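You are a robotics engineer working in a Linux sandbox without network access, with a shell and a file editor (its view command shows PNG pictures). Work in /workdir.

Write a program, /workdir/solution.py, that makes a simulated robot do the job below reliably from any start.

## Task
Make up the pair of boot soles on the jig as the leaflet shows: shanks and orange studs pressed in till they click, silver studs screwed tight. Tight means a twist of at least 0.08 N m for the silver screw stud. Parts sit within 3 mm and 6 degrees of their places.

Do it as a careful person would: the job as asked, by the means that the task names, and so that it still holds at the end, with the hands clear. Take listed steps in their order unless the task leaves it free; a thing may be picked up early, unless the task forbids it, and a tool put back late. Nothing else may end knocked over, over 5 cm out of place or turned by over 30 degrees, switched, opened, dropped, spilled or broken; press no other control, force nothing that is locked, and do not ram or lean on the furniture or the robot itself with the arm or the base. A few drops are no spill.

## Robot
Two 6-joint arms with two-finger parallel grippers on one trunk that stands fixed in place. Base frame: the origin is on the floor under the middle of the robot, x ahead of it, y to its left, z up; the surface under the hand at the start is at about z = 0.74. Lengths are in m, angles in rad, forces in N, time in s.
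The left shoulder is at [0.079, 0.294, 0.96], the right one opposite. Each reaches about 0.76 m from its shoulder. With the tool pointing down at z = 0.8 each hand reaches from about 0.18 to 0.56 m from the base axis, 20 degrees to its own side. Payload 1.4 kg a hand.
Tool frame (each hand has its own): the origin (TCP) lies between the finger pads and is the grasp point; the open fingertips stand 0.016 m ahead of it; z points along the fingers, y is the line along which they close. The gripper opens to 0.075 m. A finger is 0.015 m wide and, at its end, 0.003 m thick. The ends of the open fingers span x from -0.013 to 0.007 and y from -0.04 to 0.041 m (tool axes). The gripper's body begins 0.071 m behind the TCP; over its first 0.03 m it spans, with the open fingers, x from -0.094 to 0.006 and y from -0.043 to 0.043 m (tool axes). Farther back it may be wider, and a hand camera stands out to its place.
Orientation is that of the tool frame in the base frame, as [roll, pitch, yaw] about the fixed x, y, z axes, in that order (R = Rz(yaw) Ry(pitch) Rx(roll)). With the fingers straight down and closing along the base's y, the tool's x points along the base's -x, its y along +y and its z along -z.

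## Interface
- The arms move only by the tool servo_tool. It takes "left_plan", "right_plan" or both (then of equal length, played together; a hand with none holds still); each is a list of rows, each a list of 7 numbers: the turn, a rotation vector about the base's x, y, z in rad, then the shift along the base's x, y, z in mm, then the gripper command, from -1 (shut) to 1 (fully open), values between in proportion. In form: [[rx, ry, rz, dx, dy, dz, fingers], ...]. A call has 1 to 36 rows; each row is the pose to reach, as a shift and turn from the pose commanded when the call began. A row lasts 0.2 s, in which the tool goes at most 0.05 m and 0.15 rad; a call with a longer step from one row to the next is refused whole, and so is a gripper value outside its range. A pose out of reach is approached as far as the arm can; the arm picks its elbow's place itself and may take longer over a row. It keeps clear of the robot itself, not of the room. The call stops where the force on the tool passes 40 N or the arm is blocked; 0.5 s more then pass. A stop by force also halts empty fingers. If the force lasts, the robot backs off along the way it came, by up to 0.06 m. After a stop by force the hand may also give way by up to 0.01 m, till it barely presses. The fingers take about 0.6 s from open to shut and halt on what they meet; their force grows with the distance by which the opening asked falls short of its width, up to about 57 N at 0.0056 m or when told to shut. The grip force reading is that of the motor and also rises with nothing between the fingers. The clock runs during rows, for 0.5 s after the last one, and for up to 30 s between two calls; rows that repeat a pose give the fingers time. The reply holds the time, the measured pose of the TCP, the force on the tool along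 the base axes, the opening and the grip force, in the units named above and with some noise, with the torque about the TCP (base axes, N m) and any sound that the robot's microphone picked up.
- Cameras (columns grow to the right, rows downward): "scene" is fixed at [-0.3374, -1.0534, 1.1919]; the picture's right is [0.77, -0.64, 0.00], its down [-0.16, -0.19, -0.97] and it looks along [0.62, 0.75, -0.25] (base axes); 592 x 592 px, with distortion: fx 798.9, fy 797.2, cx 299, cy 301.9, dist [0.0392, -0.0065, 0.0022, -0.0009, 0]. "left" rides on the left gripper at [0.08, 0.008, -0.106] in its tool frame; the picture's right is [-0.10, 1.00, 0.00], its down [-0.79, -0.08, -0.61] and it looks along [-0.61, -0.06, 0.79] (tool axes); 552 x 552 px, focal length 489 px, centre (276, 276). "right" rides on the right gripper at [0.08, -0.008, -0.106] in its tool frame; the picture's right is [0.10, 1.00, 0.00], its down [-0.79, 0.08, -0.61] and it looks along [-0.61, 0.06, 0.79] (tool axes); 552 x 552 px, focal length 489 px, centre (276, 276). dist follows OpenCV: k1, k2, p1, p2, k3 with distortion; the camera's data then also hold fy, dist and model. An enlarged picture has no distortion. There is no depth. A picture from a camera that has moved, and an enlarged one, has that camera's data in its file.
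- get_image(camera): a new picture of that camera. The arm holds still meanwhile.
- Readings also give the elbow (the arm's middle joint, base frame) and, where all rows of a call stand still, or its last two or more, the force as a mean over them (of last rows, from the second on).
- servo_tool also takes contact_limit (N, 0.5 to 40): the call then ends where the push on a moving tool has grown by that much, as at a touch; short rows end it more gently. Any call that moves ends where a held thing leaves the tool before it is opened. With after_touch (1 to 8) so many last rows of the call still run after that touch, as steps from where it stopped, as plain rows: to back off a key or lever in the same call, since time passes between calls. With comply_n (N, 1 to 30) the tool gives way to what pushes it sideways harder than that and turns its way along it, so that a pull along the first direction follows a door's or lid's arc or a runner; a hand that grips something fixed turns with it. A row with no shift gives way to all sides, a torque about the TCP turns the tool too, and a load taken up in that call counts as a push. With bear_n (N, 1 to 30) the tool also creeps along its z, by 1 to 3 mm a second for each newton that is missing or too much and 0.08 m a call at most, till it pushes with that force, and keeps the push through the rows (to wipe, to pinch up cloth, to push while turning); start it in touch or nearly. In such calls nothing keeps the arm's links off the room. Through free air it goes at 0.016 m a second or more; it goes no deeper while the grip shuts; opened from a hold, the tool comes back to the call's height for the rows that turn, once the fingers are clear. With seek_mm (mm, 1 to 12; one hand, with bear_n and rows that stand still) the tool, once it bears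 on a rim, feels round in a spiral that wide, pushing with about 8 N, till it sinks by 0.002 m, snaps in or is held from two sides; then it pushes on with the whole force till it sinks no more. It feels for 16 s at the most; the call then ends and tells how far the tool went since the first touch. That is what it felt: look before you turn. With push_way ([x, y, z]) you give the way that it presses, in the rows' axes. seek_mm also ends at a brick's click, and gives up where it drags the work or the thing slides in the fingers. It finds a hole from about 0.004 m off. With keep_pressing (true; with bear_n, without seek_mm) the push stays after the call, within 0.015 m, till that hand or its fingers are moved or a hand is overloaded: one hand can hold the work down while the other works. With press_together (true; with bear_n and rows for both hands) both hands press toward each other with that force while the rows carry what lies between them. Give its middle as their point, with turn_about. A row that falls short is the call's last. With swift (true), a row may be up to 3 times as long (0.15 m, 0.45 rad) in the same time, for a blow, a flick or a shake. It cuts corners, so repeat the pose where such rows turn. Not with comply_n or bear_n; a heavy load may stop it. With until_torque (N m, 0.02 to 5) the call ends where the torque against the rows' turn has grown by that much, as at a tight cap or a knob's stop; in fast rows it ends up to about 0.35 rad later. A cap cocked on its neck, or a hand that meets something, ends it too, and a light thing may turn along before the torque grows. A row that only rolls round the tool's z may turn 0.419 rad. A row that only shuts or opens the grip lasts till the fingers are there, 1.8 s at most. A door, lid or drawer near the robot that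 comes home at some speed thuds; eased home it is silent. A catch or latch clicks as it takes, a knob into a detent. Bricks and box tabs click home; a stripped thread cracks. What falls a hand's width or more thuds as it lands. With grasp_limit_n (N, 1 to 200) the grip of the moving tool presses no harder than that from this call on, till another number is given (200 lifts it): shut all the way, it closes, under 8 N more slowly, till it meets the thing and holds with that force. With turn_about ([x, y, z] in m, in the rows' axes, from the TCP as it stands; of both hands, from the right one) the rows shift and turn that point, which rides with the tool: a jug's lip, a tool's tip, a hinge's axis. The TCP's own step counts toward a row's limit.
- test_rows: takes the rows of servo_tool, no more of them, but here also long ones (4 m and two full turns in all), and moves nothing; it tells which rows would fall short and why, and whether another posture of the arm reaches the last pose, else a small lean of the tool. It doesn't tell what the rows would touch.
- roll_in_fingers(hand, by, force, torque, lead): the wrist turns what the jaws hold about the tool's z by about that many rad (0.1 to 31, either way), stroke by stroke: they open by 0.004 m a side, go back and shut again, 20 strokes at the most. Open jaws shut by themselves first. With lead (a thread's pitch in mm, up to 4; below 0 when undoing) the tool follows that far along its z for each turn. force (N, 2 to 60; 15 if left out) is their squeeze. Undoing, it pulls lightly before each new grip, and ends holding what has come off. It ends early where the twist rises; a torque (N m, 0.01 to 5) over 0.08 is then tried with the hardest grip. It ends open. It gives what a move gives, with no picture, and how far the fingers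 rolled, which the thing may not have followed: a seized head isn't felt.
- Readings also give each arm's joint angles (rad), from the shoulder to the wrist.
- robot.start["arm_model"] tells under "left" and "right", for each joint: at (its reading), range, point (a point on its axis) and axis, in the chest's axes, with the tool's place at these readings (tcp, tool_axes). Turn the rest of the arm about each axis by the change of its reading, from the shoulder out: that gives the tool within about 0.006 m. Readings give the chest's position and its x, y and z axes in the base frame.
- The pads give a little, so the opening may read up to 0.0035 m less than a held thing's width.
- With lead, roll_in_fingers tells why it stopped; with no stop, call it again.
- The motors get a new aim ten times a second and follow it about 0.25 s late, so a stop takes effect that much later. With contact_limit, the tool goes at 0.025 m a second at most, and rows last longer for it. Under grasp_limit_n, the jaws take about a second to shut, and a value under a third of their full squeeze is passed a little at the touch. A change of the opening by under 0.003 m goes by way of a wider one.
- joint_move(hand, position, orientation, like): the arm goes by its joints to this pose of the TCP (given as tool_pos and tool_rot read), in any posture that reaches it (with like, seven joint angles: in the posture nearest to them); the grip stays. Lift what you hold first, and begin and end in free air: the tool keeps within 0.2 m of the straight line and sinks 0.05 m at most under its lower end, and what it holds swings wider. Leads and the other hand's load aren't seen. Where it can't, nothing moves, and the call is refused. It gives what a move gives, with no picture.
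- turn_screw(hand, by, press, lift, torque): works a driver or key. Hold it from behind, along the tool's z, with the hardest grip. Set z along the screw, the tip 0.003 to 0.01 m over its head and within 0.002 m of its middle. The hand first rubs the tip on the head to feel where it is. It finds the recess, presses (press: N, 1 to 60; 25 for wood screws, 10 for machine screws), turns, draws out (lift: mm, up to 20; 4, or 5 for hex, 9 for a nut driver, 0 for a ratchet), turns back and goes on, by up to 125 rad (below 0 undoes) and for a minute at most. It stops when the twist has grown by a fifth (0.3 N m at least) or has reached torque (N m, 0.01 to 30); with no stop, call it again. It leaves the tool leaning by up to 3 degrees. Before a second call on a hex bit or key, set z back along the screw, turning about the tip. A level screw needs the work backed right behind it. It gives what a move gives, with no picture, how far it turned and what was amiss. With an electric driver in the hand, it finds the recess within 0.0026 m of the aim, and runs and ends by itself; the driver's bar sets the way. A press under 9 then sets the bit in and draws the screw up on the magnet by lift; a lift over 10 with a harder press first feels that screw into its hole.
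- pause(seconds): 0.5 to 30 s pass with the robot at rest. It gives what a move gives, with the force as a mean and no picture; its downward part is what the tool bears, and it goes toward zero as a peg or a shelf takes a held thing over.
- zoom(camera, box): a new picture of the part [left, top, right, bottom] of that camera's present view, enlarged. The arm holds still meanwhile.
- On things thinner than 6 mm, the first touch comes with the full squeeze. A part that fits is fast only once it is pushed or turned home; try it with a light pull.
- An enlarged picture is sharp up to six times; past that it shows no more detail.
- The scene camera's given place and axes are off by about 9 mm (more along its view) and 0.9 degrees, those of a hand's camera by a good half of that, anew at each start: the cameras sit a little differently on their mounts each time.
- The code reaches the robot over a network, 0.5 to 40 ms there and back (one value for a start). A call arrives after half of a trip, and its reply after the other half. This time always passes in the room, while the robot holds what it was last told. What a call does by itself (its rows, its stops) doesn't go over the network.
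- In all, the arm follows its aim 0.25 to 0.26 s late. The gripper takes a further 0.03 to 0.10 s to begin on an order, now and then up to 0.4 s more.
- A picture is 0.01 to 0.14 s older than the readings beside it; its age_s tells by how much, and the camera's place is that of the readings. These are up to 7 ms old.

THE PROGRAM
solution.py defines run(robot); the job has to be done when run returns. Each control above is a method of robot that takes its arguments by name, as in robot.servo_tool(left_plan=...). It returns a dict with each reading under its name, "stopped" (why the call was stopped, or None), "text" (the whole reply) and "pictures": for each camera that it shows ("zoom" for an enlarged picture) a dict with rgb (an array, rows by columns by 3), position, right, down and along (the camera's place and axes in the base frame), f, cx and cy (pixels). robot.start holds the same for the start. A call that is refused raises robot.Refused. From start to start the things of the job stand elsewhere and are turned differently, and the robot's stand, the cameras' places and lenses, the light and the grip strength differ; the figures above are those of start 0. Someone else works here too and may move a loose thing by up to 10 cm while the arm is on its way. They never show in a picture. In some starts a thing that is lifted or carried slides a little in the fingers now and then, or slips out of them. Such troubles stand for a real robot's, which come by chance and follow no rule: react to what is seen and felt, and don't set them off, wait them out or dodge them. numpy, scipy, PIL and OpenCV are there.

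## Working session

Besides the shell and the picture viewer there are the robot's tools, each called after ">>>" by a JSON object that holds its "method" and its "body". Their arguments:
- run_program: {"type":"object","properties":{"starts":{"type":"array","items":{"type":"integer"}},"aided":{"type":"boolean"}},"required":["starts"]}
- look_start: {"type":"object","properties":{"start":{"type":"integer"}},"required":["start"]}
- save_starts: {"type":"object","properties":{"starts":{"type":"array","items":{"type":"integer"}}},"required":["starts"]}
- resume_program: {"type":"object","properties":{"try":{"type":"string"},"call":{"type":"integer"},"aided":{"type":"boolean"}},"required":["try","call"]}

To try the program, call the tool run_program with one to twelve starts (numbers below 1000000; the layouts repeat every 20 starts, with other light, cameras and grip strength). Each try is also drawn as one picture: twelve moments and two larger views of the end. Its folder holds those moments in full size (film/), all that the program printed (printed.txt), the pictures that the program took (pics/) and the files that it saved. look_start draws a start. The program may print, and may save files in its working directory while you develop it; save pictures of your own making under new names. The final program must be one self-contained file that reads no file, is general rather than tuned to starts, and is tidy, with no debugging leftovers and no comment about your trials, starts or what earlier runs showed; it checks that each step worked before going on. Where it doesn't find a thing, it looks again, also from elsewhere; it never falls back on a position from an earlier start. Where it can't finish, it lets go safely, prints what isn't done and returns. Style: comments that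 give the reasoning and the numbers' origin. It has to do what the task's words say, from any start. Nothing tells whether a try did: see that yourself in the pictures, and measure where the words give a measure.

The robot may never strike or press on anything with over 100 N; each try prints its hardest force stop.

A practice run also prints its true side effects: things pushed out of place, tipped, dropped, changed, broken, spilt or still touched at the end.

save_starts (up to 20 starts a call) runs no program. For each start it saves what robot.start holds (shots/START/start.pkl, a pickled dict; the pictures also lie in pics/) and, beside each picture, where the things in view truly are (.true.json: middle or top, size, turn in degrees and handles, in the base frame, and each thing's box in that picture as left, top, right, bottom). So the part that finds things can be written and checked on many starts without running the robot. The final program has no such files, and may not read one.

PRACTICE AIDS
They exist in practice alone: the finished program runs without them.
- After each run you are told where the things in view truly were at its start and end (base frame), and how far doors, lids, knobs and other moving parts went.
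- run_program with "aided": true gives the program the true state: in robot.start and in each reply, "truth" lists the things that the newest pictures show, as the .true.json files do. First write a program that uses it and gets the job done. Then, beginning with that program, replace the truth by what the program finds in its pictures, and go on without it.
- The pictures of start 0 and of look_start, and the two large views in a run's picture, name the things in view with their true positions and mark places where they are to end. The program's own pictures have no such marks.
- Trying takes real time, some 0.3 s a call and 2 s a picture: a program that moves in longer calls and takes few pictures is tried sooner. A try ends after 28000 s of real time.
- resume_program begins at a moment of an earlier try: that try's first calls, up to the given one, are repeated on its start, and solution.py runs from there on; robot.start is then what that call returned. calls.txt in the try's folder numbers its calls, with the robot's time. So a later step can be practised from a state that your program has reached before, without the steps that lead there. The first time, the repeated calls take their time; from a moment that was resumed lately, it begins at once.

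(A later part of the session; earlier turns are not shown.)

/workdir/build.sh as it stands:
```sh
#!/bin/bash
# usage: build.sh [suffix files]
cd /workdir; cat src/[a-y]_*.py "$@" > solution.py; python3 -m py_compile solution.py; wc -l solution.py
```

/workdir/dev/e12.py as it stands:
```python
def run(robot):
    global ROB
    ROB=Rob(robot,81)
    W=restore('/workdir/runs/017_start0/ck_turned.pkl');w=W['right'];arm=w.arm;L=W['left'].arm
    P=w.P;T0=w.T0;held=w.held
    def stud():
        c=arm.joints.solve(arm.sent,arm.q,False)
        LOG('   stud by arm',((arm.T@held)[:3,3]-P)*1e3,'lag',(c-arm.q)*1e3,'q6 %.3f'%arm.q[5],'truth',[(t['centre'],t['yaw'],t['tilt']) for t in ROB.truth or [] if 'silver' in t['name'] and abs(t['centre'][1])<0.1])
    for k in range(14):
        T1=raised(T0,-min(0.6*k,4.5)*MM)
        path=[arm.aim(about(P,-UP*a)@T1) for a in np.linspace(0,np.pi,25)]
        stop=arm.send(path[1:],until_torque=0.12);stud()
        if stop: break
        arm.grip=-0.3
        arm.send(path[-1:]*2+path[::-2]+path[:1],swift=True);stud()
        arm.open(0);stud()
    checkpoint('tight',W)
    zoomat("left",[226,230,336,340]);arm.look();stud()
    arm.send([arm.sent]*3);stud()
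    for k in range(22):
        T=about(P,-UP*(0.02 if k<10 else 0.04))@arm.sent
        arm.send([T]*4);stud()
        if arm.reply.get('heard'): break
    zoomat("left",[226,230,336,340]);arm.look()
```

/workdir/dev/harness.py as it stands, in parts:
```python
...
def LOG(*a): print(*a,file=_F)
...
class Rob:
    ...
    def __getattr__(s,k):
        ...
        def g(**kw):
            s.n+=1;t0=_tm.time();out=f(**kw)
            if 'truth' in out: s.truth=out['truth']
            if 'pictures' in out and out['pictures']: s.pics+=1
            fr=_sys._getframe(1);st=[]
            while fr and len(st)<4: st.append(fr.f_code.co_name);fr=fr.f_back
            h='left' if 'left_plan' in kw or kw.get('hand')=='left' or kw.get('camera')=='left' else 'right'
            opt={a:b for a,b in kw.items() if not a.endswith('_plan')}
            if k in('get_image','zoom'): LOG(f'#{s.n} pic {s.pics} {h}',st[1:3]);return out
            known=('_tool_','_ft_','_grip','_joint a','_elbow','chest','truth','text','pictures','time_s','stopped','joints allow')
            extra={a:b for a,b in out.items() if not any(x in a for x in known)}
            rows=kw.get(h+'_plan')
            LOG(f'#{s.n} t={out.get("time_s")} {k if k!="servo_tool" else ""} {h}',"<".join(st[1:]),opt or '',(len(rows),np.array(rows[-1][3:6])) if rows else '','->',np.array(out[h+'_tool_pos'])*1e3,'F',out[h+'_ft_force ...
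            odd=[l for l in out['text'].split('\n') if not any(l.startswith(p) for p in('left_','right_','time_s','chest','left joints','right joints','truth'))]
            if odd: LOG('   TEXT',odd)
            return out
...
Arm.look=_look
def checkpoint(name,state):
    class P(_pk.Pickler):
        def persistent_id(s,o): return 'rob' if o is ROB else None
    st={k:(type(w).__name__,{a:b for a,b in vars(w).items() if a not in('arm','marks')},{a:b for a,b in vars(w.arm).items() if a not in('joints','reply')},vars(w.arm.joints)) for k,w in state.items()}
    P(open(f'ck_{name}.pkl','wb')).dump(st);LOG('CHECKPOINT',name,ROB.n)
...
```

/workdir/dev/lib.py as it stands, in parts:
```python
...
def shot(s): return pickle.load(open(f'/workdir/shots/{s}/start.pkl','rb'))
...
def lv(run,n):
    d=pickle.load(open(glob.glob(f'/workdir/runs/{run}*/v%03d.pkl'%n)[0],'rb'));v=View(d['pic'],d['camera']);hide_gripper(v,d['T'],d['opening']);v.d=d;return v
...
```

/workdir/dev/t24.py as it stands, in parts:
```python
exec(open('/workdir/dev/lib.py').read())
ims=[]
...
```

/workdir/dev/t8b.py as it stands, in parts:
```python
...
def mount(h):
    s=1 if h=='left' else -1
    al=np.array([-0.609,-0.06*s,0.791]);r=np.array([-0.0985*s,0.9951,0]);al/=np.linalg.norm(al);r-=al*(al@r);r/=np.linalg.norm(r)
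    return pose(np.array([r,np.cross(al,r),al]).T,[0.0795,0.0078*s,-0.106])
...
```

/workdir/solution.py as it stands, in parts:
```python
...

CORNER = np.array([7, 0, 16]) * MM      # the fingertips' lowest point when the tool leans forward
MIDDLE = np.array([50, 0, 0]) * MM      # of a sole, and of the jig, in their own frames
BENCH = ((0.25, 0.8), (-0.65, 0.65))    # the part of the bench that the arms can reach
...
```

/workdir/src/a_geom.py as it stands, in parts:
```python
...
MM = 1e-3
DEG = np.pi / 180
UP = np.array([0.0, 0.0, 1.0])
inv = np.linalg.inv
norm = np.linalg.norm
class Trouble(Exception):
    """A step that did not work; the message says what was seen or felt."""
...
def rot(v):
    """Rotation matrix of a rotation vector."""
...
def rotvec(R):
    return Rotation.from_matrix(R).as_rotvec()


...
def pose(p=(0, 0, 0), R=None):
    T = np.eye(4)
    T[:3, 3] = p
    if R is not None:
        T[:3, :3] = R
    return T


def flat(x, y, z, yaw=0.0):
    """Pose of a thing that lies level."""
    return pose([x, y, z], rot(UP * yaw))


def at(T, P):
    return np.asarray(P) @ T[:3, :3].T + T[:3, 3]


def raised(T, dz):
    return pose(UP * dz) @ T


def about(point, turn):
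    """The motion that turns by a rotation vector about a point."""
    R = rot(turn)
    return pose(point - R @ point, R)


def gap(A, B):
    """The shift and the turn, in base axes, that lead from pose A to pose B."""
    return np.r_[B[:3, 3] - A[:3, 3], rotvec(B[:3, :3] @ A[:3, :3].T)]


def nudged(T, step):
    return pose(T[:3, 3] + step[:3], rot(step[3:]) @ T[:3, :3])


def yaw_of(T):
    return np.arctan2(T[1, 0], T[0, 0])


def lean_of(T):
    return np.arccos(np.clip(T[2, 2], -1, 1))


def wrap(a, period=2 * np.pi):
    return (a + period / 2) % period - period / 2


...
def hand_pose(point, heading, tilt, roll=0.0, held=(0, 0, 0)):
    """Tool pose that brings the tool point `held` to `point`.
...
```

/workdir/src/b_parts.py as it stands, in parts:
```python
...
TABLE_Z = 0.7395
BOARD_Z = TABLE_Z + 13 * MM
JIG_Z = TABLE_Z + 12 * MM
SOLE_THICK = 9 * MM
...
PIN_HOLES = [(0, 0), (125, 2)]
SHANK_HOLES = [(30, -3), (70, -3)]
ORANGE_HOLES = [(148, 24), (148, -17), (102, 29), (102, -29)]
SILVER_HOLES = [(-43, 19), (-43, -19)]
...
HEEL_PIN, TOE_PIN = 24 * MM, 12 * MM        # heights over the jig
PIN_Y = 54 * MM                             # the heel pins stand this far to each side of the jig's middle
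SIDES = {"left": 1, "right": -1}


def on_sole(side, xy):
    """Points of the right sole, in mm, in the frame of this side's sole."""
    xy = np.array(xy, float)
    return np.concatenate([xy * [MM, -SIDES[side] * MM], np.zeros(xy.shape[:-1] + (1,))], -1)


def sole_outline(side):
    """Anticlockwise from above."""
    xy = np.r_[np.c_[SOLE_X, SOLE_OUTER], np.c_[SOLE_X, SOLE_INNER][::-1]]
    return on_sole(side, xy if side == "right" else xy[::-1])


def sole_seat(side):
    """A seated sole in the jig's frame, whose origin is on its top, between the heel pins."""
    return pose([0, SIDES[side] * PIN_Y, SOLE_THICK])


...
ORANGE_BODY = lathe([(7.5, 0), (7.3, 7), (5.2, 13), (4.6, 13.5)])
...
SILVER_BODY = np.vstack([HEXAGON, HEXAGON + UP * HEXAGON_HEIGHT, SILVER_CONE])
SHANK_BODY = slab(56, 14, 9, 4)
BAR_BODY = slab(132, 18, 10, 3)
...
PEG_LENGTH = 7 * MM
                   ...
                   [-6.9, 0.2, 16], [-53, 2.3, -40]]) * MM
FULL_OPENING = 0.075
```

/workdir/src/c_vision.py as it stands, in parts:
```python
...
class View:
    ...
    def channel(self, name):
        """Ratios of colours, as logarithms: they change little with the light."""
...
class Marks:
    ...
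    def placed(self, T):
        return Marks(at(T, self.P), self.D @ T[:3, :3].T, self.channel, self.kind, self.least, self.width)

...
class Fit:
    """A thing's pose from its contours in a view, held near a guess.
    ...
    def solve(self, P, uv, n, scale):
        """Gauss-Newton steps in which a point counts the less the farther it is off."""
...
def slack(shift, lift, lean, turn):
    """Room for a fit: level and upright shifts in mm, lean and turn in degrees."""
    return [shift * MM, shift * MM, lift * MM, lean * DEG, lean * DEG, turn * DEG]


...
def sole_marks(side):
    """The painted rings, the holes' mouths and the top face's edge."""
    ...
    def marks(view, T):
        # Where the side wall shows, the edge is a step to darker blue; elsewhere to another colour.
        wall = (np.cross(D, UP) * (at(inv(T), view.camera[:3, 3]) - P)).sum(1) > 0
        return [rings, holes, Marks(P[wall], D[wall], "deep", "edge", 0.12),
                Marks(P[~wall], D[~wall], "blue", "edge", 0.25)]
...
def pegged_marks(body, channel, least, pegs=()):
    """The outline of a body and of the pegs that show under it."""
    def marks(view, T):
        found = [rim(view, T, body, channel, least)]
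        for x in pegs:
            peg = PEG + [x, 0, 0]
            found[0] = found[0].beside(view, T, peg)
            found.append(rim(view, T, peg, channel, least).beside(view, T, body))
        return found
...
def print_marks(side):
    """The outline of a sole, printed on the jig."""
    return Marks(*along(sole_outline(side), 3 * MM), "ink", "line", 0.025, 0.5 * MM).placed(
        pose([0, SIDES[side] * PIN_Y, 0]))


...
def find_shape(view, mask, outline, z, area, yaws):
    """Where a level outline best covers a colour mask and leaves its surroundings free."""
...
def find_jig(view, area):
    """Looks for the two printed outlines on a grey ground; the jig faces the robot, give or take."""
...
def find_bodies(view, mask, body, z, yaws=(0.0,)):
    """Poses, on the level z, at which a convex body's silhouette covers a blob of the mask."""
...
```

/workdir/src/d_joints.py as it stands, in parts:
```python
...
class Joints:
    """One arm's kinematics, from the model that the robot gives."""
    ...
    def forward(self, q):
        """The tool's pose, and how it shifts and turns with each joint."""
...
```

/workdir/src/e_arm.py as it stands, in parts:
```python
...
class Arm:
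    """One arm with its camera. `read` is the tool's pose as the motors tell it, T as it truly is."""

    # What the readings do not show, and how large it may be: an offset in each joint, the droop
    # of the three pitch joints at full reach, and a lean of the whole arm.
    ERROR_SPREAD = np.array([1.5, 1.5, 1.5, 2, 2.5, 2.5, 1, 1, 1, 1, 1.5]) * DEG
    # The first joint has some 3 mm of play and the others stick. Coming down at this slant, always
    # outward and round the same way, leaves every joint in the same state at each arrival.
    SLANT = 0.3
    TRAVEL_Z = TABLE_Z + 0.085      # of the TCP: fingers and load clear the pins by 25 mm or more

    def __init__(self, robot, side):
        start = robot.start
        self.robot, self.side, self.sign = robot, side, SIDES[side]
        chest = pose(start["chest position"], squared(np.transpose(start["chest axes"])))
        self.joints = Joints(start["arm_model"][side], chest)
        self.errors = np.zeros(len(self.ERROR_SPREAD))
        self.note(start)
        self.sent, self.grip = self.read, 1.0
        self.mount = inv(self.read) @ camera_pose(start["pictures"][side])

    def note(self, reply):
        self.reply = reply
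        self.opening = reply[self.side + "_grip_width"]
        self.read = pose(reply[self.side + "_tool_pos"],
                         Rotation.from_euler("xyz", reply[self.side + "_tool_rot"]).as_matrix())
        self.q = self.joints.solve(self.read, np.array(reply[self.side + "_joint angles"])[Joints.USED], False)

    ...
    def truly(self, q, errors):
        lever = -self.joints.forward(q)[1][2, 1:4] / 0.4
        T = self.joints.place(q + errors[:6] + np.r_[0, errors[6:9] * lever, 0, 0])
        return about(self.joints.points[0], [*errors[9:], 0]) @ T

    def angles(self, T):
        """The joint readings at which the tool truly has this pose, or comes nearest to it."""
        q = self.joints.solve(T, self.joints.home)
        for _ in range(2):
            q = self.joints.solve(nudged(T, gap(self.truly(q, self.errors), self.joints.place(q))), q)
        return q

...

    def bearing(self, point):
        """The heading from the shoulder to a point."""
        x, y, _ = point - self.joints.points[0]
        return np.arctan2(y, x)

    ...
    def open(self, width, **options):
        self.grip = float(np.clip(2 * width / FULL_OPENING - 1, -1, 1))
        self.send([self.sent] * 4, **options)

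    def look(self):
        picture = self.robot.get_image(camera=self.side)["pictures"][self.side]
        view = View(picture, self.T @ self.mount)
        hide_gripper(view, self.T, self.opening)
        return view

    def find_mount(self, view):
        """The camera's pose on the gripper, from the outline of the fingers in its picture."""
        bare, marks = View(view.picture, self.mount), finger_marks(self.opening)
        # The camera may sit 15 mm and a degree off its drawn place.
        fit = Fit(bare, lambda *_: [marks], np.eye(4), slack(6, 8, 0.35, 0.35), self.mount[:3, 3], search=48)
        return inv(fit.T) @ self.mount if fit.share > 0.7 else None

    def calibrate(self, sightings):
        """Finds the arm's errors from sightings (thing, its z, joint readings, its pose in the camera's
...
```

View /tmp/v.png

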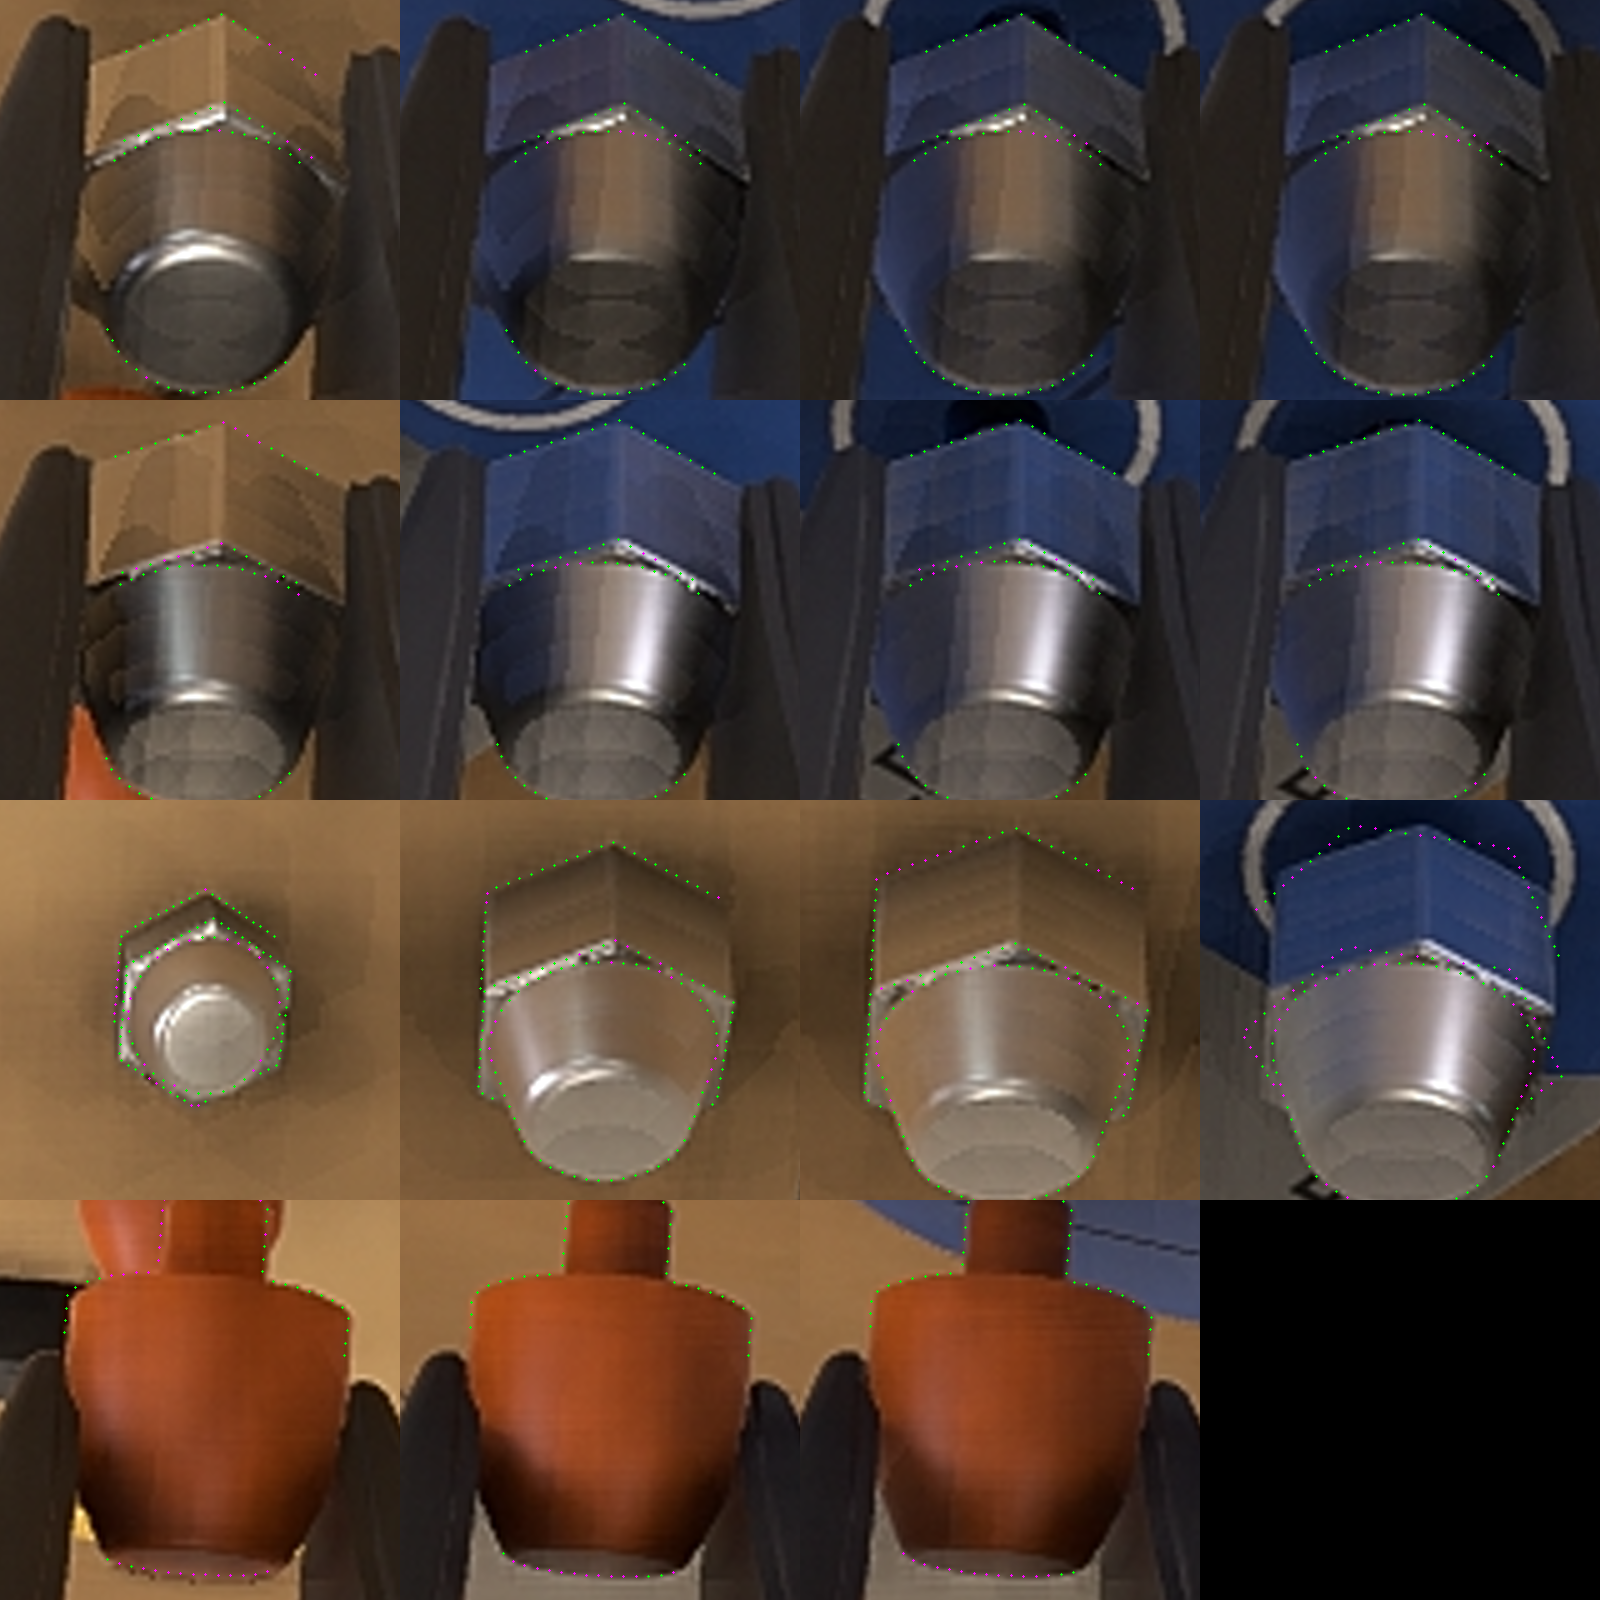

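```bash
cd /workdir && cp -r src src_v1 && python3 - <<'E'
p='src/e_arm.py';s=open(p).read()
a=s.index("    def bearing(self");b=s.index("    def look(self")
s=s[:a]+'''    def reaches(self, T):
        """With 6 mm to spare, for what the next picture may add."""
        T = pose(self.outward(T) * 6 * MM) @ T
        miss = gap(self.truly(self.angles(T), self.errors), T)
        return norm(miss[:3]) < 0.5 * MM and norm(miss[3:]) < 0.4 * DEG

    def bearing(self, T):
        """The heading from the shoulder to a pose."""
        x, y, _ = T[:3, 3] - self.joints.points[0]
        return np.arctan2(y, x)

    def outward(self, T):
        return rot(UP * self.bearing(T))[:, 0]

    def over(self, T, height):
        """The pose on the slanted way down to T."""
        return pose(rot(UP * self.bearing(T)) @ [-self.SLANT, self.sign * self.SLANT, 1] * height) @ T

    def send(self, poses, **options):
        """Plays commanded poses, one a row, and returns why the call stopped early, if it did."""
        self.heard = ""
        for first in range(0, len(poses), 36):
            part = poses[first:first + 36]
            steps = [gap(self.sent, T) for T in part]
            rows = [[float(x) for x in (*s[3:], *s[:3] / MM, self.grip)] for s in steps]
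            self.note(self.robot.servo_tool(**{self.side + "_plan": rows}, **options))
            self.heard += str(self.reply.get("heard") or "")
            self.sent = part[-1]
            if self.reply["stopped"]:
                self.sent = self.read
                return self.reply["stopped"]

    def play(self, poses):
        """Ends with two rows at rest, so that the readings hold for the next picture."""
        stopped = self.send(poses + poses[-1:] * 2)
        if stopped:
            raise Trouble(f"the {self.side} arm was stopped: {stopped}")

    @staticmethod
    def rows_for(start, end, pace):
        way = gap(start, end)
        return int(max(norm(way[:3]) / pace, norm(way[3:]) / 0.125)) + 1

    def line(self, start, end, pace):
        """Commanded poses along a straight line, all within reach."""
        n, poses, q = self.rows_for(start, end, pace), [], self.q
        for t in np.arange(1, n) / n:
            q = self.joints.solve(nudged(start, gap(start, end) * t), q)
            poses.append(self.joints.place(q))
        return poses + [end]

    def swing(self, start, end):
        """Commanded poses on the joints' own way, which never winds the wrist past its stops; kept from sagging."""
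        a, b = (self.joints.solve(T, self.joints.home) for T in (start, end))
        floor, fine = min(start[2, 3], end[2, 3]), []
        for q in np.linspace(a, b, 100):
            T = self.joints.place(q)
            fine.append(self.joints.place(self.joints.solve(raised(T, max(0, floor - T[2, 3])), q)))
        poses = [start]
        for T, following in zip(fine, fine[1:] + [end]):
            if self.rows_for(poses[-1], following, 45 * MM) > 1:
                poses += self.line(poses[-1], T, 45 * MM)
        return poses[1:] + self.line(poses[-1], end, 45 * MM)

    def go(self, T):
        """Up, across and down the slant to T, to within the few millimetres that the arm trails."""
        def high(T):
            return self.aim(raised(T, max(0, self.TRAVEL_Z - T[2, 3])))
        lead, poses = self.over(T, 25 * MM), [self.sent]
        if self.T[2, 3] < self.TRAVEL_Z:        # slowly at first, while pegs or pins may still be in their holes
            poses += self.line(poses[-1], self.aim(raised(self.T, 20 * MM)), 7 * MM)
        way = gap(self.T, lead)
        if norm(way[:2]) > 25 * MM or norm(way[3:]) > 15 * DEG:
            poses += self.line(poses[-1], high(raised(self.T, 20 * MM)), 25 * MM)
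            poses += self.swing(poses[-1], high(lead))
        poses += self.line(poses[-1], self.aim(lead), 25 * MM)
        self.play(poses[1:] + self.line(poses[-1], self.aim(T), 7 * MM))

    def creep(self, *stops):
        """Through poses close by. The command keeps the lead that it has over the tool."""
        poses = [self.sent]
        for T in stops:
            end = self.joints.place(self.joints.solve(nudged(self.sent, gap(self.T, T)), self.q))
            poses += self.line(poses[-1], end, 3 * MM)
        self.play(poses[1:])

    def press(self, rest, point, force):
        """Pushes down at a point with this force beyond the command `rest`.

        A command that simply lies lower would send so soft an arm skating outward. Instead each
        joint's command leads by just the torque that the force needs, over its stiffness."""
        T, J = self.joints.forward(self.q)
        load = np.r_[-UP, np.cross(point - self.T[:3, 3], -UP)] * force
        end = self.joints.place(self.joints.solve(rest, self.q, False) + J.T @ load / self.STIFFNESS)
        return self.send(self.line(self.sent, end, 12 * MM) + [end] * 2)

    def set_jaws(self, width):
        """Takes effect with the next rows."""
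        self.grip = float(np.clip(2 * width / FULL_OPENING - 1, -1, 1))

    def jaws(self, width):
        self.set_jaws(width)
        self.send([self.sent] * 3)

'''+s[b:]
s=s.replace('''    TRAVEL_Z =''','''    STIFFNESS = np.array([80, 80, 80, 13, 11, 11])      # N m per rad: torque readings over the joints' lag
    TRAVEL_Z =''')
s=s.replace("self.sent, self.grip = self.read, 1.0","self.sent, self.grip, self.heard = self.read, 1.0, \"\"")
open(p,'w').write(s)

p='src/c_vision.py';s=open(p).read()
s+='''

def good(fit, count, share=0.6):
    return fit.count >= count and fit.share >= share


class Part:
    """A kind of loose part: its shape and looks, and how the fingers may take it.

    It is gripped across its x axis, at `waist`, where it is `width` wide, and looks the same again
    after a turn by `period`. `pins` lists where it meets what it is put on, as (point, height over
    its seat at which they meet). A part that stands free may be gripped askew by one of `skews`,
    since the closing fingers turn it; one that stands in holes by fingers that lean by `rolls`."""

    waist, middle = np.eye(4), np.zeros(3)
    skews = rolls = (0,)
    least_tilt = 25

    def __init__(self, name, body, width, period, mask, marks, carried=None, **more):
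        self.name, self.body, self.width, self.period = name, body, width * MM, period * DEG
        self.mask, self.marks, self.carried = mask, marks, carried or marks
        self.pins = [(np.zeros(3), PEG_LENGTH)]
        self.__dict__.update(more)

    def hide(self, view, T):
        view.hide(T, self.body)

    def find(self, view):
        guesses = find_bodies(view, self.mask(view), self.body, BOARD_Z, np.arange(0, self.period, 6 * DEG))
        fits = [Fit(view, self.marks, T, slack(4, 0.5, 0.1, 5), search=8) for T in guesses]
        return [fit.T for fit in fits if good(fit, 20, 0.5)]


class Sole(Part):
    """Gripped at its waist, whose sides are parallel but run 3 degrees askew."""

    def __init__(self, side):
        self.outline, self.side = sole_outline(side), side
        super().__init__(
            side + " sole", np.vstack([self.outline, self.outline - UP * SOLE_THICK]), 51, 360,
            lambda view: view.channel("blue") > 0.35, sole_marks(side), middle=MIDDLE, skews=(0, 10, 20),
            waist=pose(on_sole(side, (34, -3.8)) - UP * SOLE_THICK, rot(UP * SIDES[side] * 3 * DEG)),
            pins=list(zip(on_sole(side, PIN_HOLES), (HEEL_PIN, TOE_PIN))), least_tilt=28)

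    def hide(self, view, T):
        for z in (0, -SOLE_THICK / 2, -SOLE_THICK):
            view.hide(T, self.outline + UP * z, convex=False)

    def sight(self, view):
        _, T = find_shape(view, self.mask(view), self.outline, BOARD_Z + SOLE_THICK, BENCH, np.arange(-90, 90, 4) * DEG)
        fit = Fit(view, self.marks, T, slack(15, 12, 4, 4), MIDDLE, 28)
        return fit if good(fit, 300, 0.7) else None

    def find(self, view):
        fit = self.sight(view)
        return [fit.T] if fit else []


def above_ground(view, channel):
    """A channel less its middle value in the picture, which is the wood's."""
    return view.channel(channel) - np.median(view.channel(channel)[view.hidden == 0])


# The masks' limits lie about halfway between the wood and the part.
SOLES = {side: Sole(side) for side in SIDES}
BAR = Part("clamp bar", BAR_BODY, 18, 180, lambda v: (v.channel("yellow") > 0.75) & (v.channel("orange") < 0.5),
           bar_marks, skews=range(0, 55, 3),
           pins=[(np.array([x, 0, 0]), HEEL_PIN - SOLE_THICK) for x in (-PIN_Y, PIN_Y)])
SHANK = Part("shank", SHANK_BODY, 14, 180, lambda v: above_ground(v, "dark") > 0.7,
             pegged_marks(SHANK_BODY, "dark", 0.2), pegged_marks(SHANK_BODY, "dark", 0.2, (-20 * MM, 20 * MM)),
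             rolls=range(0, 18, 2), pins=[(np.array([x * MM, 0, 0]), PEG_LENGTH) for x in (-20, 20)])
ORANGE = Part("orange stud", ORANGE_BODY, 15, 6, lambda v: v.channel("orange") > 0.55,
              pegged_marks(ORANGE_BODY, "orange", 0.12), pegged_marks(ORANGE_BODY, "orange", 0.12, (0,)))
# The TCP lies 44 mm beside the wrist's axis and 185 mm below its middle. Leaning by 13 degrees
# puts the wrist right over the stud, so that it does the screwing nearly alone.
SILVER = Part("silver stud", SILVER_BODY, 15, 60,
              lambda v: (above_ground(v, "grey") > 0.07) & (above_ground(v, "dark") < 0.9), silver_marks, least_tilt=13)
'''
open(p,'w').write(s)
p='src/b_parts.py';s=open(p).read()
s=s.replace('''SIDES = {"left": 1, "right": -1}
''','''SIDES = {"left": 1, "right": -1}
MIDDLE = np.array([50, 0, 0]) * MM          # of a sole, and of the jig, in their own frames
BENCH = ((0.25, 0.8), (-0.65, 0.65))        # the part of the bench that the arms can reach
''')
s=s.replace('''FULL_OPENING = 0.075''','''CORNER = np.array([7, 0, 16]) * MM          # the fingertips' lowest point when the tool leans forward
FULL_OPENING = 0.075''')
open(p,'w').write(s)
p='src/a_geom.py';s=open(p).read()
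s=s.replace('''def lean_of(T):''','''def heading_of(tool):
    """Where the fingers point, seen from above: square to the line along which they close."""
    return np.arctan2(-tool[0, 1], tool[1, 1])


def lean_of(T):''')
open(p,'w').write(s)
E
cat > src/f_work.py <<'E'
# ---------------------------------------------------------------- the work

class Worker:
    """One arm, which makes up the sole on its side, and what it has found out.

    `fitted`, shared by both, lists what is on the jig as (part, seat in the jig's frame)."""

    # Where to aim at each try to get pegs into holes, in mm along and across the camera's line of
    # sight, which tells depth worst. The chamfers catch within 1.6 mm.
    AIMS = [(0, 0), (0, 0), (-2, 0), (2, 0), (0, 1.5), (0, -1.5), (-3.5, 0), (3.5, 0), (-1.5, 2.5), (1.5, -2.5)]

    def __init__(self, robot, side, fitted):
        self.arm, self.side, self.sign, self.fitted = Arm(robot, side), side, SIDES[side], fitted
        self.sole = SOLES[side]
        self.jig = self.tray = None
        self.loose = []                     # (part, pose) of what was last seen lying about
        self.part = self.held = None        # what is in the hand, and its pose in the tool's frame
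        self.parked = False

    def park(self):
        if not self.parked:
            self.arm.go(hand_pose(np.array([0.3, self.sign * 0.36, TABLE_Z + 0.2]), 0, 0))
        self.parked = True

    # ---- finding things

    def search(self, what, spot, first):
        """Looks down at the bench from one place after another, until spot(view) finds the thing."""
        places = [(x, self.sign * y) for x in (0.43, 0.33, 0.53) for y in (0.3, 0.42, 0.18, 0.06, 0.52, -0.04)]
        self.arm.set_jaws(FULL_OPENING)
        for x, y in [first] + sorted(places, key=lambda p: norm(np.subtract(p, first))):
            self.arm.go(hand_pose(np.array([x, y, TABLE_Z + 0.16]), 0, 15 * DEG * (x > 0.5)))
            found = spot(self.arm.look())
            if found is not None:
                return found
        raise Trouble(f"the {self.side} hand did not find the {what}")

    def spot_jig(self, view):
        fits = [Fit(view, self.jig_marks(SIDES), T, slack(15, 12, 4, 4), MIDDLE, 28) for T in find_jig(view, BENCH)]
        fit = max(fits, key=lambda f: f.count)
        return fit if good(fit, 200, 0.7) else None

    def jig_marks(self, sides):
        """What shows of the jig on these sides: the printed outline, or the sole that covers it."""
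        seated, prints = [part for part, _ in self.fitted], {side: print_marks(side) for side in sides}
        return lambda view, T: [m for side in sides for m in (
            [m.placed(sole_seat(side)) for m in SOLES[side].marks(view, T @ sole_seat(side))]
            if SOLES[side] in seated else [prints[side]])]

    def survey(self):
        """Finds the sole and the jig, and from several views of them the errors of camera and arm."""
        arm, s, sightings, mounts = self.arm, self.sign, [], []

        def keep(thing, z, fit):
            sightings.append((thing, z, arm.q, inv(fit.view.camera) @ fit.T @ pose(MIDDLE)))
            mounts.append(arm.find_mount(fit.view))

        def place(thing):
            _, _, q, seen = [sighting for sighting in sightings if sighting[0] == thing][0]
            return arm.truly(q, arm.errors) @ arm.mount @ seen @ pose(-MIDDLE)

        def look_round(thing, z, marks, views):
            for point, heading, tilt in views:
                T = place(thing)
                arm.go(hand_pose(at(T, np.array(point) * MM), yaw_of(T) + heading * DEG, tilt * DEG))
                fit = Fit(arm.look(), marks, T, slack(8, 8, 2, 2), MIDDLE, 40)
                if good(fit, 100, 0.7):
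                    keep(thing, z, fit)

        keep("sole", BOARD_Z + SOLE_THICK, self.search(self.sole.name, self.sole.sight, (0.42, s * 0.4)))
        look_round("sole", BOARD_Z + SOLE_THICK, self.sole.marks, [((40, 0, 50), 0, 42)])
        keep("jig", JIG_Z, self.search("jig", self.spot_jig, (0.41, s * 0.04)))
        look_round("jig", JIG_Z, self.jig_marks(SIDES), [((0, s * 50, 100), -s * 85, 15), ((100, s * 50, 75), -s * 25, 43)])
        mounts = [m for m in mounts if m is not None]
        if len(sightings) < 4 or not mounts:
            raise Trouble(f"the {self.side} camera did not see enough to calibrate its arm")
        arm.mount = nudged(arm.mount, np.median([gap(arm.mount, m) for m in mounts], axis=0))
        arm.calibrate(sightings)
        self.jig, self.tray = place("jig"), place("sole")
        self.loose = [(self.sole, self.tray)]

        # A held sole hides its pins and nearly all of the print. So the jig is measured now, with
        # the empty hand, in the very posture in which the sole will be brought.
        seat = raised(self.jig @ sole_seat(self.side), HEEL_PIN)
        arm.go(arm.over(self.grip_at(seat @ self.sole.waist, self.tilt_for(self.sole, sole_seat(self.side))), 8 * MM))
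        fit = Fit(arm.look(), self.jig_marks(SIDES), self.jig, slack(3, 2, 0.7, 1), MIDDLE, 20)
        if not good(fit, 60, 0.7):
            raise Trouble(f"the {self.side} hand did not see the jig from close by")
        self.jig = fit.T

    def locate(self, part):
        """The nearest loose part of this kind; looks for it if none is known."""
        def known():
            return min((T for kind, T in self.loose if kind is part), key=lambda T: T[0, 3], default=None)

        def spot(view):
            kinds = [part] if part is self.sole else [BAR, SHANK, ORANGE, SILVER]
            self.loose = [(kind, T) for kind in kinds for T in kind.find(view) if not self.on_jig(T)]
            return known()
        # The small parts stand in line some 130 mm inward of where the sole lay.
        inward = 0 if part is self.sole else -self.sign * 130 * MM
        return known() if known() is not None else self.search(part.name, spot, at(self.tray, [-50 * MM, inward, 0])[:2])

    def on_jig(self, T):
        x, y, _ = at(inv(self.jig), T[:3, 3]) - MIDDLE
        return abs(x) < 0.14 and abs(y) < 0.11

    # ---- taking

    @staticmethod
    def grip_at(waist, tilt, skew=0.0, roll=0.0, opening=0.0):
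        """The tool's pose with the lower fingertip 2 mm over the ground that a part rests on."""
        point = waist[:3, 3] + UP * (2 * MM + abs(np.sin(roll)) * opening / 2)
        corner = CORNER * [min(1, tilt / (45 * DEG)) ** 2, 1, 1]       # upright fingers take it in their middle
        return hand_pose(point + UP * (CORNER - corner)[0] * np.sin(tilt), yaw_of(waist) + skew, tilt, roll, corner)

    def tilt_for(self, part, seat):
        """The least lean of the fingers with which the arm reaches this seat."""
        waist = raised(self.jig @ seat @ part.waist, part.pins[0][1])
        for tilt in np.arange(part.least_tilt, 50, 2) * DEG:
            if self.arm.reaches(self.grip_at(waist, tilt)):
                break
        return tilt

    @staticmethod
    def opening_for(part, skew, roll):
        """9 mm to spare on each side; less when the fingers lean sideways, as one then stands high."""
        return min(FULL_OPENING, (part.width + 25 * MM * abs(np.sin(skew))) / np.cos(skew) + (12 if roll else 18) * MM
                   + FULL_OPENING * (part.width > 0.04))

    def plan_grip(self, part, T, tilt):
        """The turn by which to take a part, and the tilt, skew and roll of the fingers: within reach,
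        near the tilt asked, and with no other part in the camera's way."""
        arm, options = self.arm, []
        others = np.array([P[:3, 3] - T[:3, 3] for _, P in self.loose if P is not T]).reshape(-1, 3)
        for turn in np.arange(0, 2 * np.pi - 1e-6, part.period):
            waist = T @ pose(R=rot(UP * turn)) @ part.waist
            off = wrap(yaw_of(waist) - arm.bearing(waist))
            in_line = np.clip(1 - abs(others @ waist[:3, 1]) / (16 * MM), 0, 1).sum()
            if abs(off) < 150 * DEG:
                options += [(abs(off) / DEG / 10 + 5 * in_line + more + skew + 3 * roll, turn, tilt + more * DEG,
                             -np.sign(off) * skew * DEG, -np.sign(off) * roll * DEG)
                            for more in range(0, max(1, 45 - int(tilt / DEG)), 2) for skew in part.skews for roll in part.rolls]
        for _, turn, *grip in sorted(options):
            waist = T @ pose(R=rot(UP * turn)) @ part.waist
            if arm.reaches(self.grip_at(waist, *grip)):
                return turn, grip
        raise Trouble(f"the {part.name} lies out of the {self.side} hand's reach")

    def take(self, part, tilt):
        arm = self.arm
        T = self.locate(part)
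        turn, grip = self.plan_grip(part, T, tilt)
        self.loose = [(kind, P) for kind, P in self.loose if P is not T]
        opening = self.opening_for(part, *grip[1:])
        T = first = T @ pose(R=rot(UP * turn))

        def tool():
            return self.grip_at(T @ part.waist, *grip, opening)

        def see():
            fit = Fit(arm.look(), part.marks, T, slack(1.5, 1, 0.5, 2), part.middle, 20)
            if not good(fit, 30, 0.5) or norm(gap(first, fit.T)[:3]) > 8 * MM:
                self.loose = []
                raise Trouble(f"the {part.name} is no longer where it was seen")
            return fit.T
        arm.set_jaws(opening)
        arm.go(arm.over(tool(), 22 * MM))
        T = see()
        arm.creep(arm.over(tool(), 5 * MM))
        T = see()
        arm.creep(tool())
        arm.jaws(0)
        if abs(arm.opening - part.width) > 4 * MM:
            arm.jaws(opening)
            self.loose = []
            raise Trouble(f"the fingers closed to {arm.opening / MM:.0f} mm on the {part.name}")
        # The closing fingers centre the part and square it up.
        waist = inv(arm.T) @ flat(*(T @ part.waist)[:3, 3], heading_of(arm.T))
        waist[1, 3] = 0
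        self.part, self.held = part, waist @ inv(part.waist)

    # ---- putting

    def carried(self):
        return self.arm.T @ self.held

    def see_work(self, jig, sides, room):
        """Measures the part in the hand and the jig in one picture; returns the jig."""
        arm, part = self.arm, self.part
        if arm.opening < part.width - 4 * MM:
            raise Trouble(f"the {part.name} slipped out of the fingers")
        view = arm.look()
        # Between the pads it can slide and pitch, but hardly anything else.
        fit = Fit(view, part.carried, self.carried(), np.array([1.2 * MM, 0.6 * MM, 1.5 * MM, 2 * DEG, 3 * DEG, 1.5 * DEG]),
                  part.waist[:3, 3], 24)
        if not good(fit, 20, 0.4):
            raise Trouble(f"the {part.name} does not show in the fingers as it should")
        self.held = inv(arm.T) @ fit.T
        part.hide(view, fit.T)
        for kind, seat in self.fitted:
            if kind not in SOLES.values():
                kind.hide(view, jig @ seat)
        fit = Fit(view, self.jig_marks(sides), jig, room, MIDDLE, 20 if room[0] > 1 * MM else 4)
        if part is not self.sole and not good(fit, 50, 0.5):
            raise Trouble(f"the {self.side} hand does not see the sole under the {part.name}")
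        return fit.T

    def misses(self, seat):
        """How far each of the held part's pegs or holes is from its place."""
        points = np.array([point for point, _ in self.part.pins])
        return at(self.carried(), points) - at(seat, points)

    def enter(self, seat, has_entered, sides):
        """Brings the held part down until its pegs are in their holes, or its holes on their pins.
        Returns the seat as last seen."""
        arm, part, jig = self.arm, self.part, self.jig
        mouths = sorted({height for _, height in part.pins}, reverse=True)
        room = slack(0.5, 0.5, 0.2, 0.2) if part is self.sole else slack(3, 2, 1, 1)
        for aim in self.AIMS:
            def tool(height, outward=0.0):
                T = raised(jig @ seat, height) @ inv(self.held)
                return pose(rot(UP * heading_of(T)) @ [*aim, 0] * MM + arm.outward(T) * outward) @ T

            def see():
                return self.see_work(self.jig if part is self.sole else jig, sides, room)
            arm.go(arm.over(tool(mouths[0]), 12 * MM))
            jig = see()
            # Landing a little short and sweeping outward finds a hole that is up to 3 mm off that way.
            arm.creep(arm.over(tool(mouths[0], -0.8 * MM), 3.5 * MM))
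            jig = see()
            for mouth in mouths:
                arm.creep(tool(mouth, -0.8 * MM), tool(mouth - 5 * MM, 1.7 * MM))
                jig = see()
                if not has_entered(self.misses(jig @ seat), mouth):
                    break
            else:
                return jig @ seat
        raise Trouble(f"the {part.name} did not find its place")

    def let_go(self):
        self.arm.jaws(self.part.width + 12 * MM)
        self.part = self.held = None

    def lay(self, part, seat):
        """A sole or the bar: onto the pins, and down until it rests."""
        arm = self.arm
        self.take(part, self.tilt_for(part, seat))
        seat = self.enter(seat, lambda misses, mouth: misses[:, 2].max() < mouth - 2.5 * MM, SIDES)
        arm.creep(raised(seat, -2 * MM) @ inv(self.held))
        self.let_go()

    def press_in(self, part, seat):
        """A shank or an orange stud: pushes harder and harder until it clicks."""
        arm = self.arm
        self.take(part, self.tilt_for(part, seat))
        self.enter(seat, lambda misses, mouth: misses[:, 2].max() < mouth - 2 * MM, [self.side])
        rest, heard = arm.sent, arm.heard
        for force in (4, 7, 10, 13, 16):
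            stopped = arm.press(rest, self.carried()[:3, 3], force)
            heard += arm.heard
            if stopped or "snap" in heard:
                break
        if not stopped:
            arm.press(rest, self.carried()[:3, 3], 0)
        if "snap" not in heard:
            raise Trouble(f"the {part.name} did not click")
        self.let_go()

    def screw_in(self, part, seat):
        """A silver stud: half turns with a light grip, then a measured twist."""
        arm = self.arm
        self.take(part, part.least_tilt * DEG)
        seat = self.enter(seat, lambda misses, mouth: misses[0, 2] < mouth - 0.5 * MM and norm(misses[0, :2]) < 1 * MM,
                          [self.side])
        axis, lead = seat[:3, 3], gap(arm.read, arm.sent)[:3] * [0, 0, 1]
        for stroke in range(16):
            start = raised(seat, max(0, 5.8 - 0.5 * stroke) * MM) @ inv(self.held)
            if stroke:
                lead = np.clip(lead + 0.6 * gap(arm.T, start)[:3], -4 * MM, 4 * MM)
            path = [pose(lead) @ arm.aim(about(axis, -UP * a) @ start) for a in np.linspace(0, np.pi, 25)]
            arm.jaws(12 * MM)
            if arm.send(path[2::2], until_torque=0.15, swift=True) if stroke < 10 else arm.send(path[1:], until_torque=0.15):
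                for _ in range(4):
                    arm.send([about(axis, -UP * 0.02) @ arm.sent] * 3)
                    if arm.twist() > 0.22:
                        arm.send([arm.read])
                        return self.let_go()
            arm.set_jaws(26 * MM)
            arm.send([arm.sent] + arm.line(arm.sent, path[-1], 5 * MM)[:0] + path[::-2] + path[:1], swift=True)
        raise Trouble(f"the {part.name} did not get tight")

    # ---- the leaflet's steps

    def seat_on_sole(self, xy, yaw):
        """A seat in the jig's frame; yaw(bearing) gives the heading of the fingers there."""
        seat = sole_seat(self.side) @ pose(on_sole(self.side, xy))
        return seat @ pose(R=rot(UP * yaw(self.arm.bearing(self.jig @ seat) - yaw_of(self.jig))))

    def steps(self, kind):
        if kind == "sole":
            return [(self.lay, self.sole, sole_seat(self.side))]
        if kind == "bar":
            return [(self.lay, BAR, flat(0, 0, SOLE_THICK, -self.sign * np.pi / 2))]
        if kind == "shank":
            return [(self.press_in, SHANK, self.seat_on_sole(np.mean(SHANK_HOLES, 0), lambda b: 0))]
        if kind == "orange":
            return [(self.press_in, ORANGE, self.seat_on_sole(xy, lambda b: b)) for xy in ORANGE_HOLES]
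        return [(self.screw_in, SILVER, self.seat_on_sole(xy, lambda b: b + np.pi / 2)) for xy in SILVER_HOLES]
E
python3 - <<'E'
p='/workdir/src/e_arm.py';s=open(p).read()
s=s.replace('''    def set_jaws(self''','''    def twist(self):
        """The torque against a clockwise turn, seen from above."""
        return self.reply[self.side + "_ft_torque"][2]

    def set_jaws(self''')
open(p,'w').write(s)
p='/workdir/dev/harness.py';s=open(p).read()
a=s.index("def checkpoint(");b=s.index("_send0=")
s=s[:a]+'''_PARTS={p.name:p for p in [BAR,SHANK,ORANGE,SILVER,*SOLES.values()]}
def checkpoint(name,W):
    class P(_pk.Pickler):
        def persistent_id(s,o): return 'rob' if o is ROB else o.name if isinstance(o,Part) else None
    st={k:({a:b for a,b in vars(w).items() if a not in('arm',)},{a:b for a,b in vars(w.arm).items() if a not in('joints','reply')},vars(w.arm.joints)) for k,w in W.items()}
    P(open(f'ck_{ROB.n}.pkl','wb')).dump(st);LOG('CHECKPOINT',name,ROB.n)
def restore(run,n):
    import glob
    class U(_pk.Unpickler):
        def persistent_load(s,i): return ROB if i=='rob' else _PARTS[i]
    out={}
    for k,(w,a,j) in U(open(glob.glob(f'/workdir/runs/{run}*/ck_{n}.pkl')[0],'rb')).load().items():
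        W=Worker.__new__(Worker);W.__dict__.update(w)
        W.arm=Arm.__new__(Arm);W.arm.__dict__.update(a);W.arm.joints=Joints.__new__(Joints);W.arm.joints.__dict__.update(j);out[k]=W
    return out
_miss0=Worker.misses
def _miss(self,seat):
    m=_miss0(self,seat);R=rot(UP*self.arm.bearing(seat));LOG('   MISS',self.part.name,(m@R*1e3).round(1).tolist(),'lean',rotvec(self.carried()[:3,:3]@seat[:3,:3].T)/DEG,'held',self.held[:3,3]*1e3,'tilt %.1f'%(180-lean_of(self.arm.T)/DEG));return m
Worker.misses=_miss
_creep0=Arm.creep
def _creep(self,*stops,**k):
    w=gap(self.T,stops[-1]);R=rot(UP*self.bearing(self.T));_creep0(self,*stops,**k);e=gap(stops[-1],self.T)
    LOG('   CREEP',_sys._getframe(1).f_code.co_name,'way',w[:3]@R*1e3,w[3:]/DEG,'off',e[:3]@R*1e3,e[3:]/DEG)
Arm.creep=_creep
'''+s[b:]
s=s.replace("while fr and len(st)<4: st.append(fr.f_code.co_name);fr=fr.f_back","while fr and len(st)<4:\n                if fr.f_code.co_name[0] not in '_<' and fr.f_code.co_name not in('play','see'): st.append(fr.f_code.co_name)\n                fr=fr.f_back")
s=s.replace("if k in('get_image','zoom'): LOG(f'#{s.n} pic {s.pics} {h}',st[1:3]);return out","if k in('get_image','zoom'): LOG(f'#{s.n} pic {s.pics} {h}',st[1:3],'%.1fs'%(_tm.time()-t0));return out")
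s=s.replace("'heard')","'heard')").replace("known=('_tool_',","known=('mean force','stops so far','_tool_',")
open(p,'w').write(s)
E
cat > dev/full.py <<'E'
ORDER=[('sole','right'),('sole','left'),('bar','right'),('shank','right'),('shank','left'),('orange','left'),('orange','right'),('silver','right'),('silver','left')]
def run(robot):
    global ROB
    ROB=Rob(robot,RESUME[1] if RESUME else 0)
    if RESUME: W=restore(*RESUME)
    else:
        fitted=[];W={s:Worker(ROB,s,fitted) for s in SIDES}
    def use(s):
        W['left' if s=='right' else 'right'].park();W[s].parked=False;return W[s]
    if not RESUME:
        for s in('left','right'):
            w=use(s);w.survey();LOG('errors',w.arm.errors/DEG,'mount',w.arm.mount[:3,3]*1e3,'jig',w.jig[:3,3]*1e3,rotvec(w.jig[:3,:3])/DEG)
        checkpoint('survey',W)
    fitted=W['left'].fitted;k=0
    for kind,s in ORDER:
        for do,part,seat in W[s].steps(kind):
            k+=1
            if k<=len(fitted): continue
            if k>LAST: return
            LOG('=====',k,s,part.name,_tm.strftime('%H:%M:%S'))
            use(s);do(part,seat);fitted.append((part,seat));checkpoint(part.name,W)
    for w in W.values(): w.park()
E
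echo "RESUME=None;LAST=5" > dev/cfg.py; ./build.sh dev/harness.py dev/cfg.py dev/full.py
cat > dev/t25.py <<'E'
exec(open('/workdir/dev/lib.py').read())
import time
class R: start=shot(0)
v=lv('012',1)
for side in SIDES:
  w=Worker(R,side,[]);w.jig=flat(0.52,0.015,JIG_Z)
  for kind in('sole','bar','shank','orange','silver'):
    for do,part,seat in w.steps(kind): print(side,part.name,(w.jig@seat)[:3,3],round(w.tilt_for(part,seat)/DEG))
t=time.time();w.loose=[(k,T) for k in (BAR,SHANK,ORANGE,SILVER) for T in k.find(v)];print(time.time()-t)
for k,T in w.loose:
    t=time.time();turn,g=w.plan_grip(k,T,{BAR:30,SHANK:30,ORANGE:45,SILVER:13}[k]*DEG);print(k.name,T[:3,3],round(wrap(yaw_of(T)+turn)/DEG),np.array(g)/DEG,w.opening_for(k,*g[1:]),time.time()-t)
a=w.arm
A=a.aim(hand_pose(np.array([0.45,-0.3,0.82]),-1.5,0.5));B=a.aim(hand_pose(np.array([0.5,0,0.82]),2.1,0.2));t=time.time()
P=[A]+a.swing(A,B);print(time.time()-t,len(P),np.array([(norm(gap(x,y)[:3]),norm(gap(x,y)[3:]),y[2,3]) for x,y in zip(P,P[1:])]).T)
E
python3 dev/t25.py
```

```text
1252 solution.py
left left sole [0.52  0.069 0.761] 28
left clamp bar [0.52  0.015 0.761] 25
left shank [0.57  0.072 0.761] 25
left orange stud [0.668 0.045 0.761] 43
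left orange stud [0.668 0.086 0.761] 39
left orange stud [0.622 0.04  0.761] 33
left orange stud [0.622 0.098 0.761] 29
left silver stud [0.477 0.05  0.761] 13
left silver stud [0.477 0.088 0.761] 13
right right sole [ 0.52  -0.039  0.761] 28
right clamp bar [0.52  0.015 0.761] 27
right shank [ 0.57  -0.042  0.761] 25
right orange stud [ 0.668 -0.015  0.761] 47
right orange stud [ 0.668 -0.056  0.761] 43
right orange stud [ 0.622 -0.01   0.761] 37
right orange stud [ 0.622 -0.068  0.761] 31
right silver stud [ 0.477 -0.02   0.761] 13
right silver stud [ 0.477 -0.058  0.761] 13
0.36879706382751465
clamp bar [ 0.64  -0.309  0.752] -86 [38. 27.  0.] 0.050940008514779214 1.0502138137817383
shank [ 0.579 -0.303  0.752] -88 [30.  0.  2.] 0.026000000000000002 0.04696488380432129
orange stud [ 0.486 -0.334  0.752] -18 [45.  0.  0.] 0.033 0.008399248123168945
orange stud [ 0.482 -0.284  0.752] 25 [45. -0. -0.] 0.033 0.007930278778076172
orange stud [ 0.531 -0.331  0.752] -12 [45.  0.  0.] 0.033 0.008182048797607422
orange stud [ 0.527 -0.281  0.752] 24 [45. -0. -0.] 0.033 0.008136272430419922
silver stud [ 0.441 -0.337  0.752] -56 [13.  0.  0.] 0.033 0.005471706390380859
silver stud [ 0.437 -0.287  0.753] 63 [13. -0. -0.] 0.033 0.006427764892578125
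0.09312272071838379 34 [[0.01  0.01  0.009 0.009 0.009 0.008 0.008 0.008 0.008 0.008 0.007 0.007 0.007 0.007 0.007 0.008 0.008 0.008 0.008 0.008 0.009 0.009 0.009 0.01  0.01  0.011 0.011 0.011 0.012 0.012 0.012 0.013
  0.013]
 [0.109 0.109 0.109 0.109 0.109 0.109 0.11  0.11  0.11  0.11  0.11  0.11  0.11  0.11  0.111 0.111 0.111 0.111 0.111 0.111 0.111 0.111 0.111 0.111 0.111 0.111 0.111 0.111 0.112 0.112 0.112 0.112
  0.112]
 [0.82  0.82  0.821 0.821 0.822 0.822 0.823 0.824 0.825 0.825 0.826 0.827 0.827 0.828 0.828 0.828 0.829 0.829 0.828 0.828 0.828 0.827 0.827 0.826 0.825 0.825 0.824 0.823 0.822 0.821 0.821 0.82
  0.82 ]]
```

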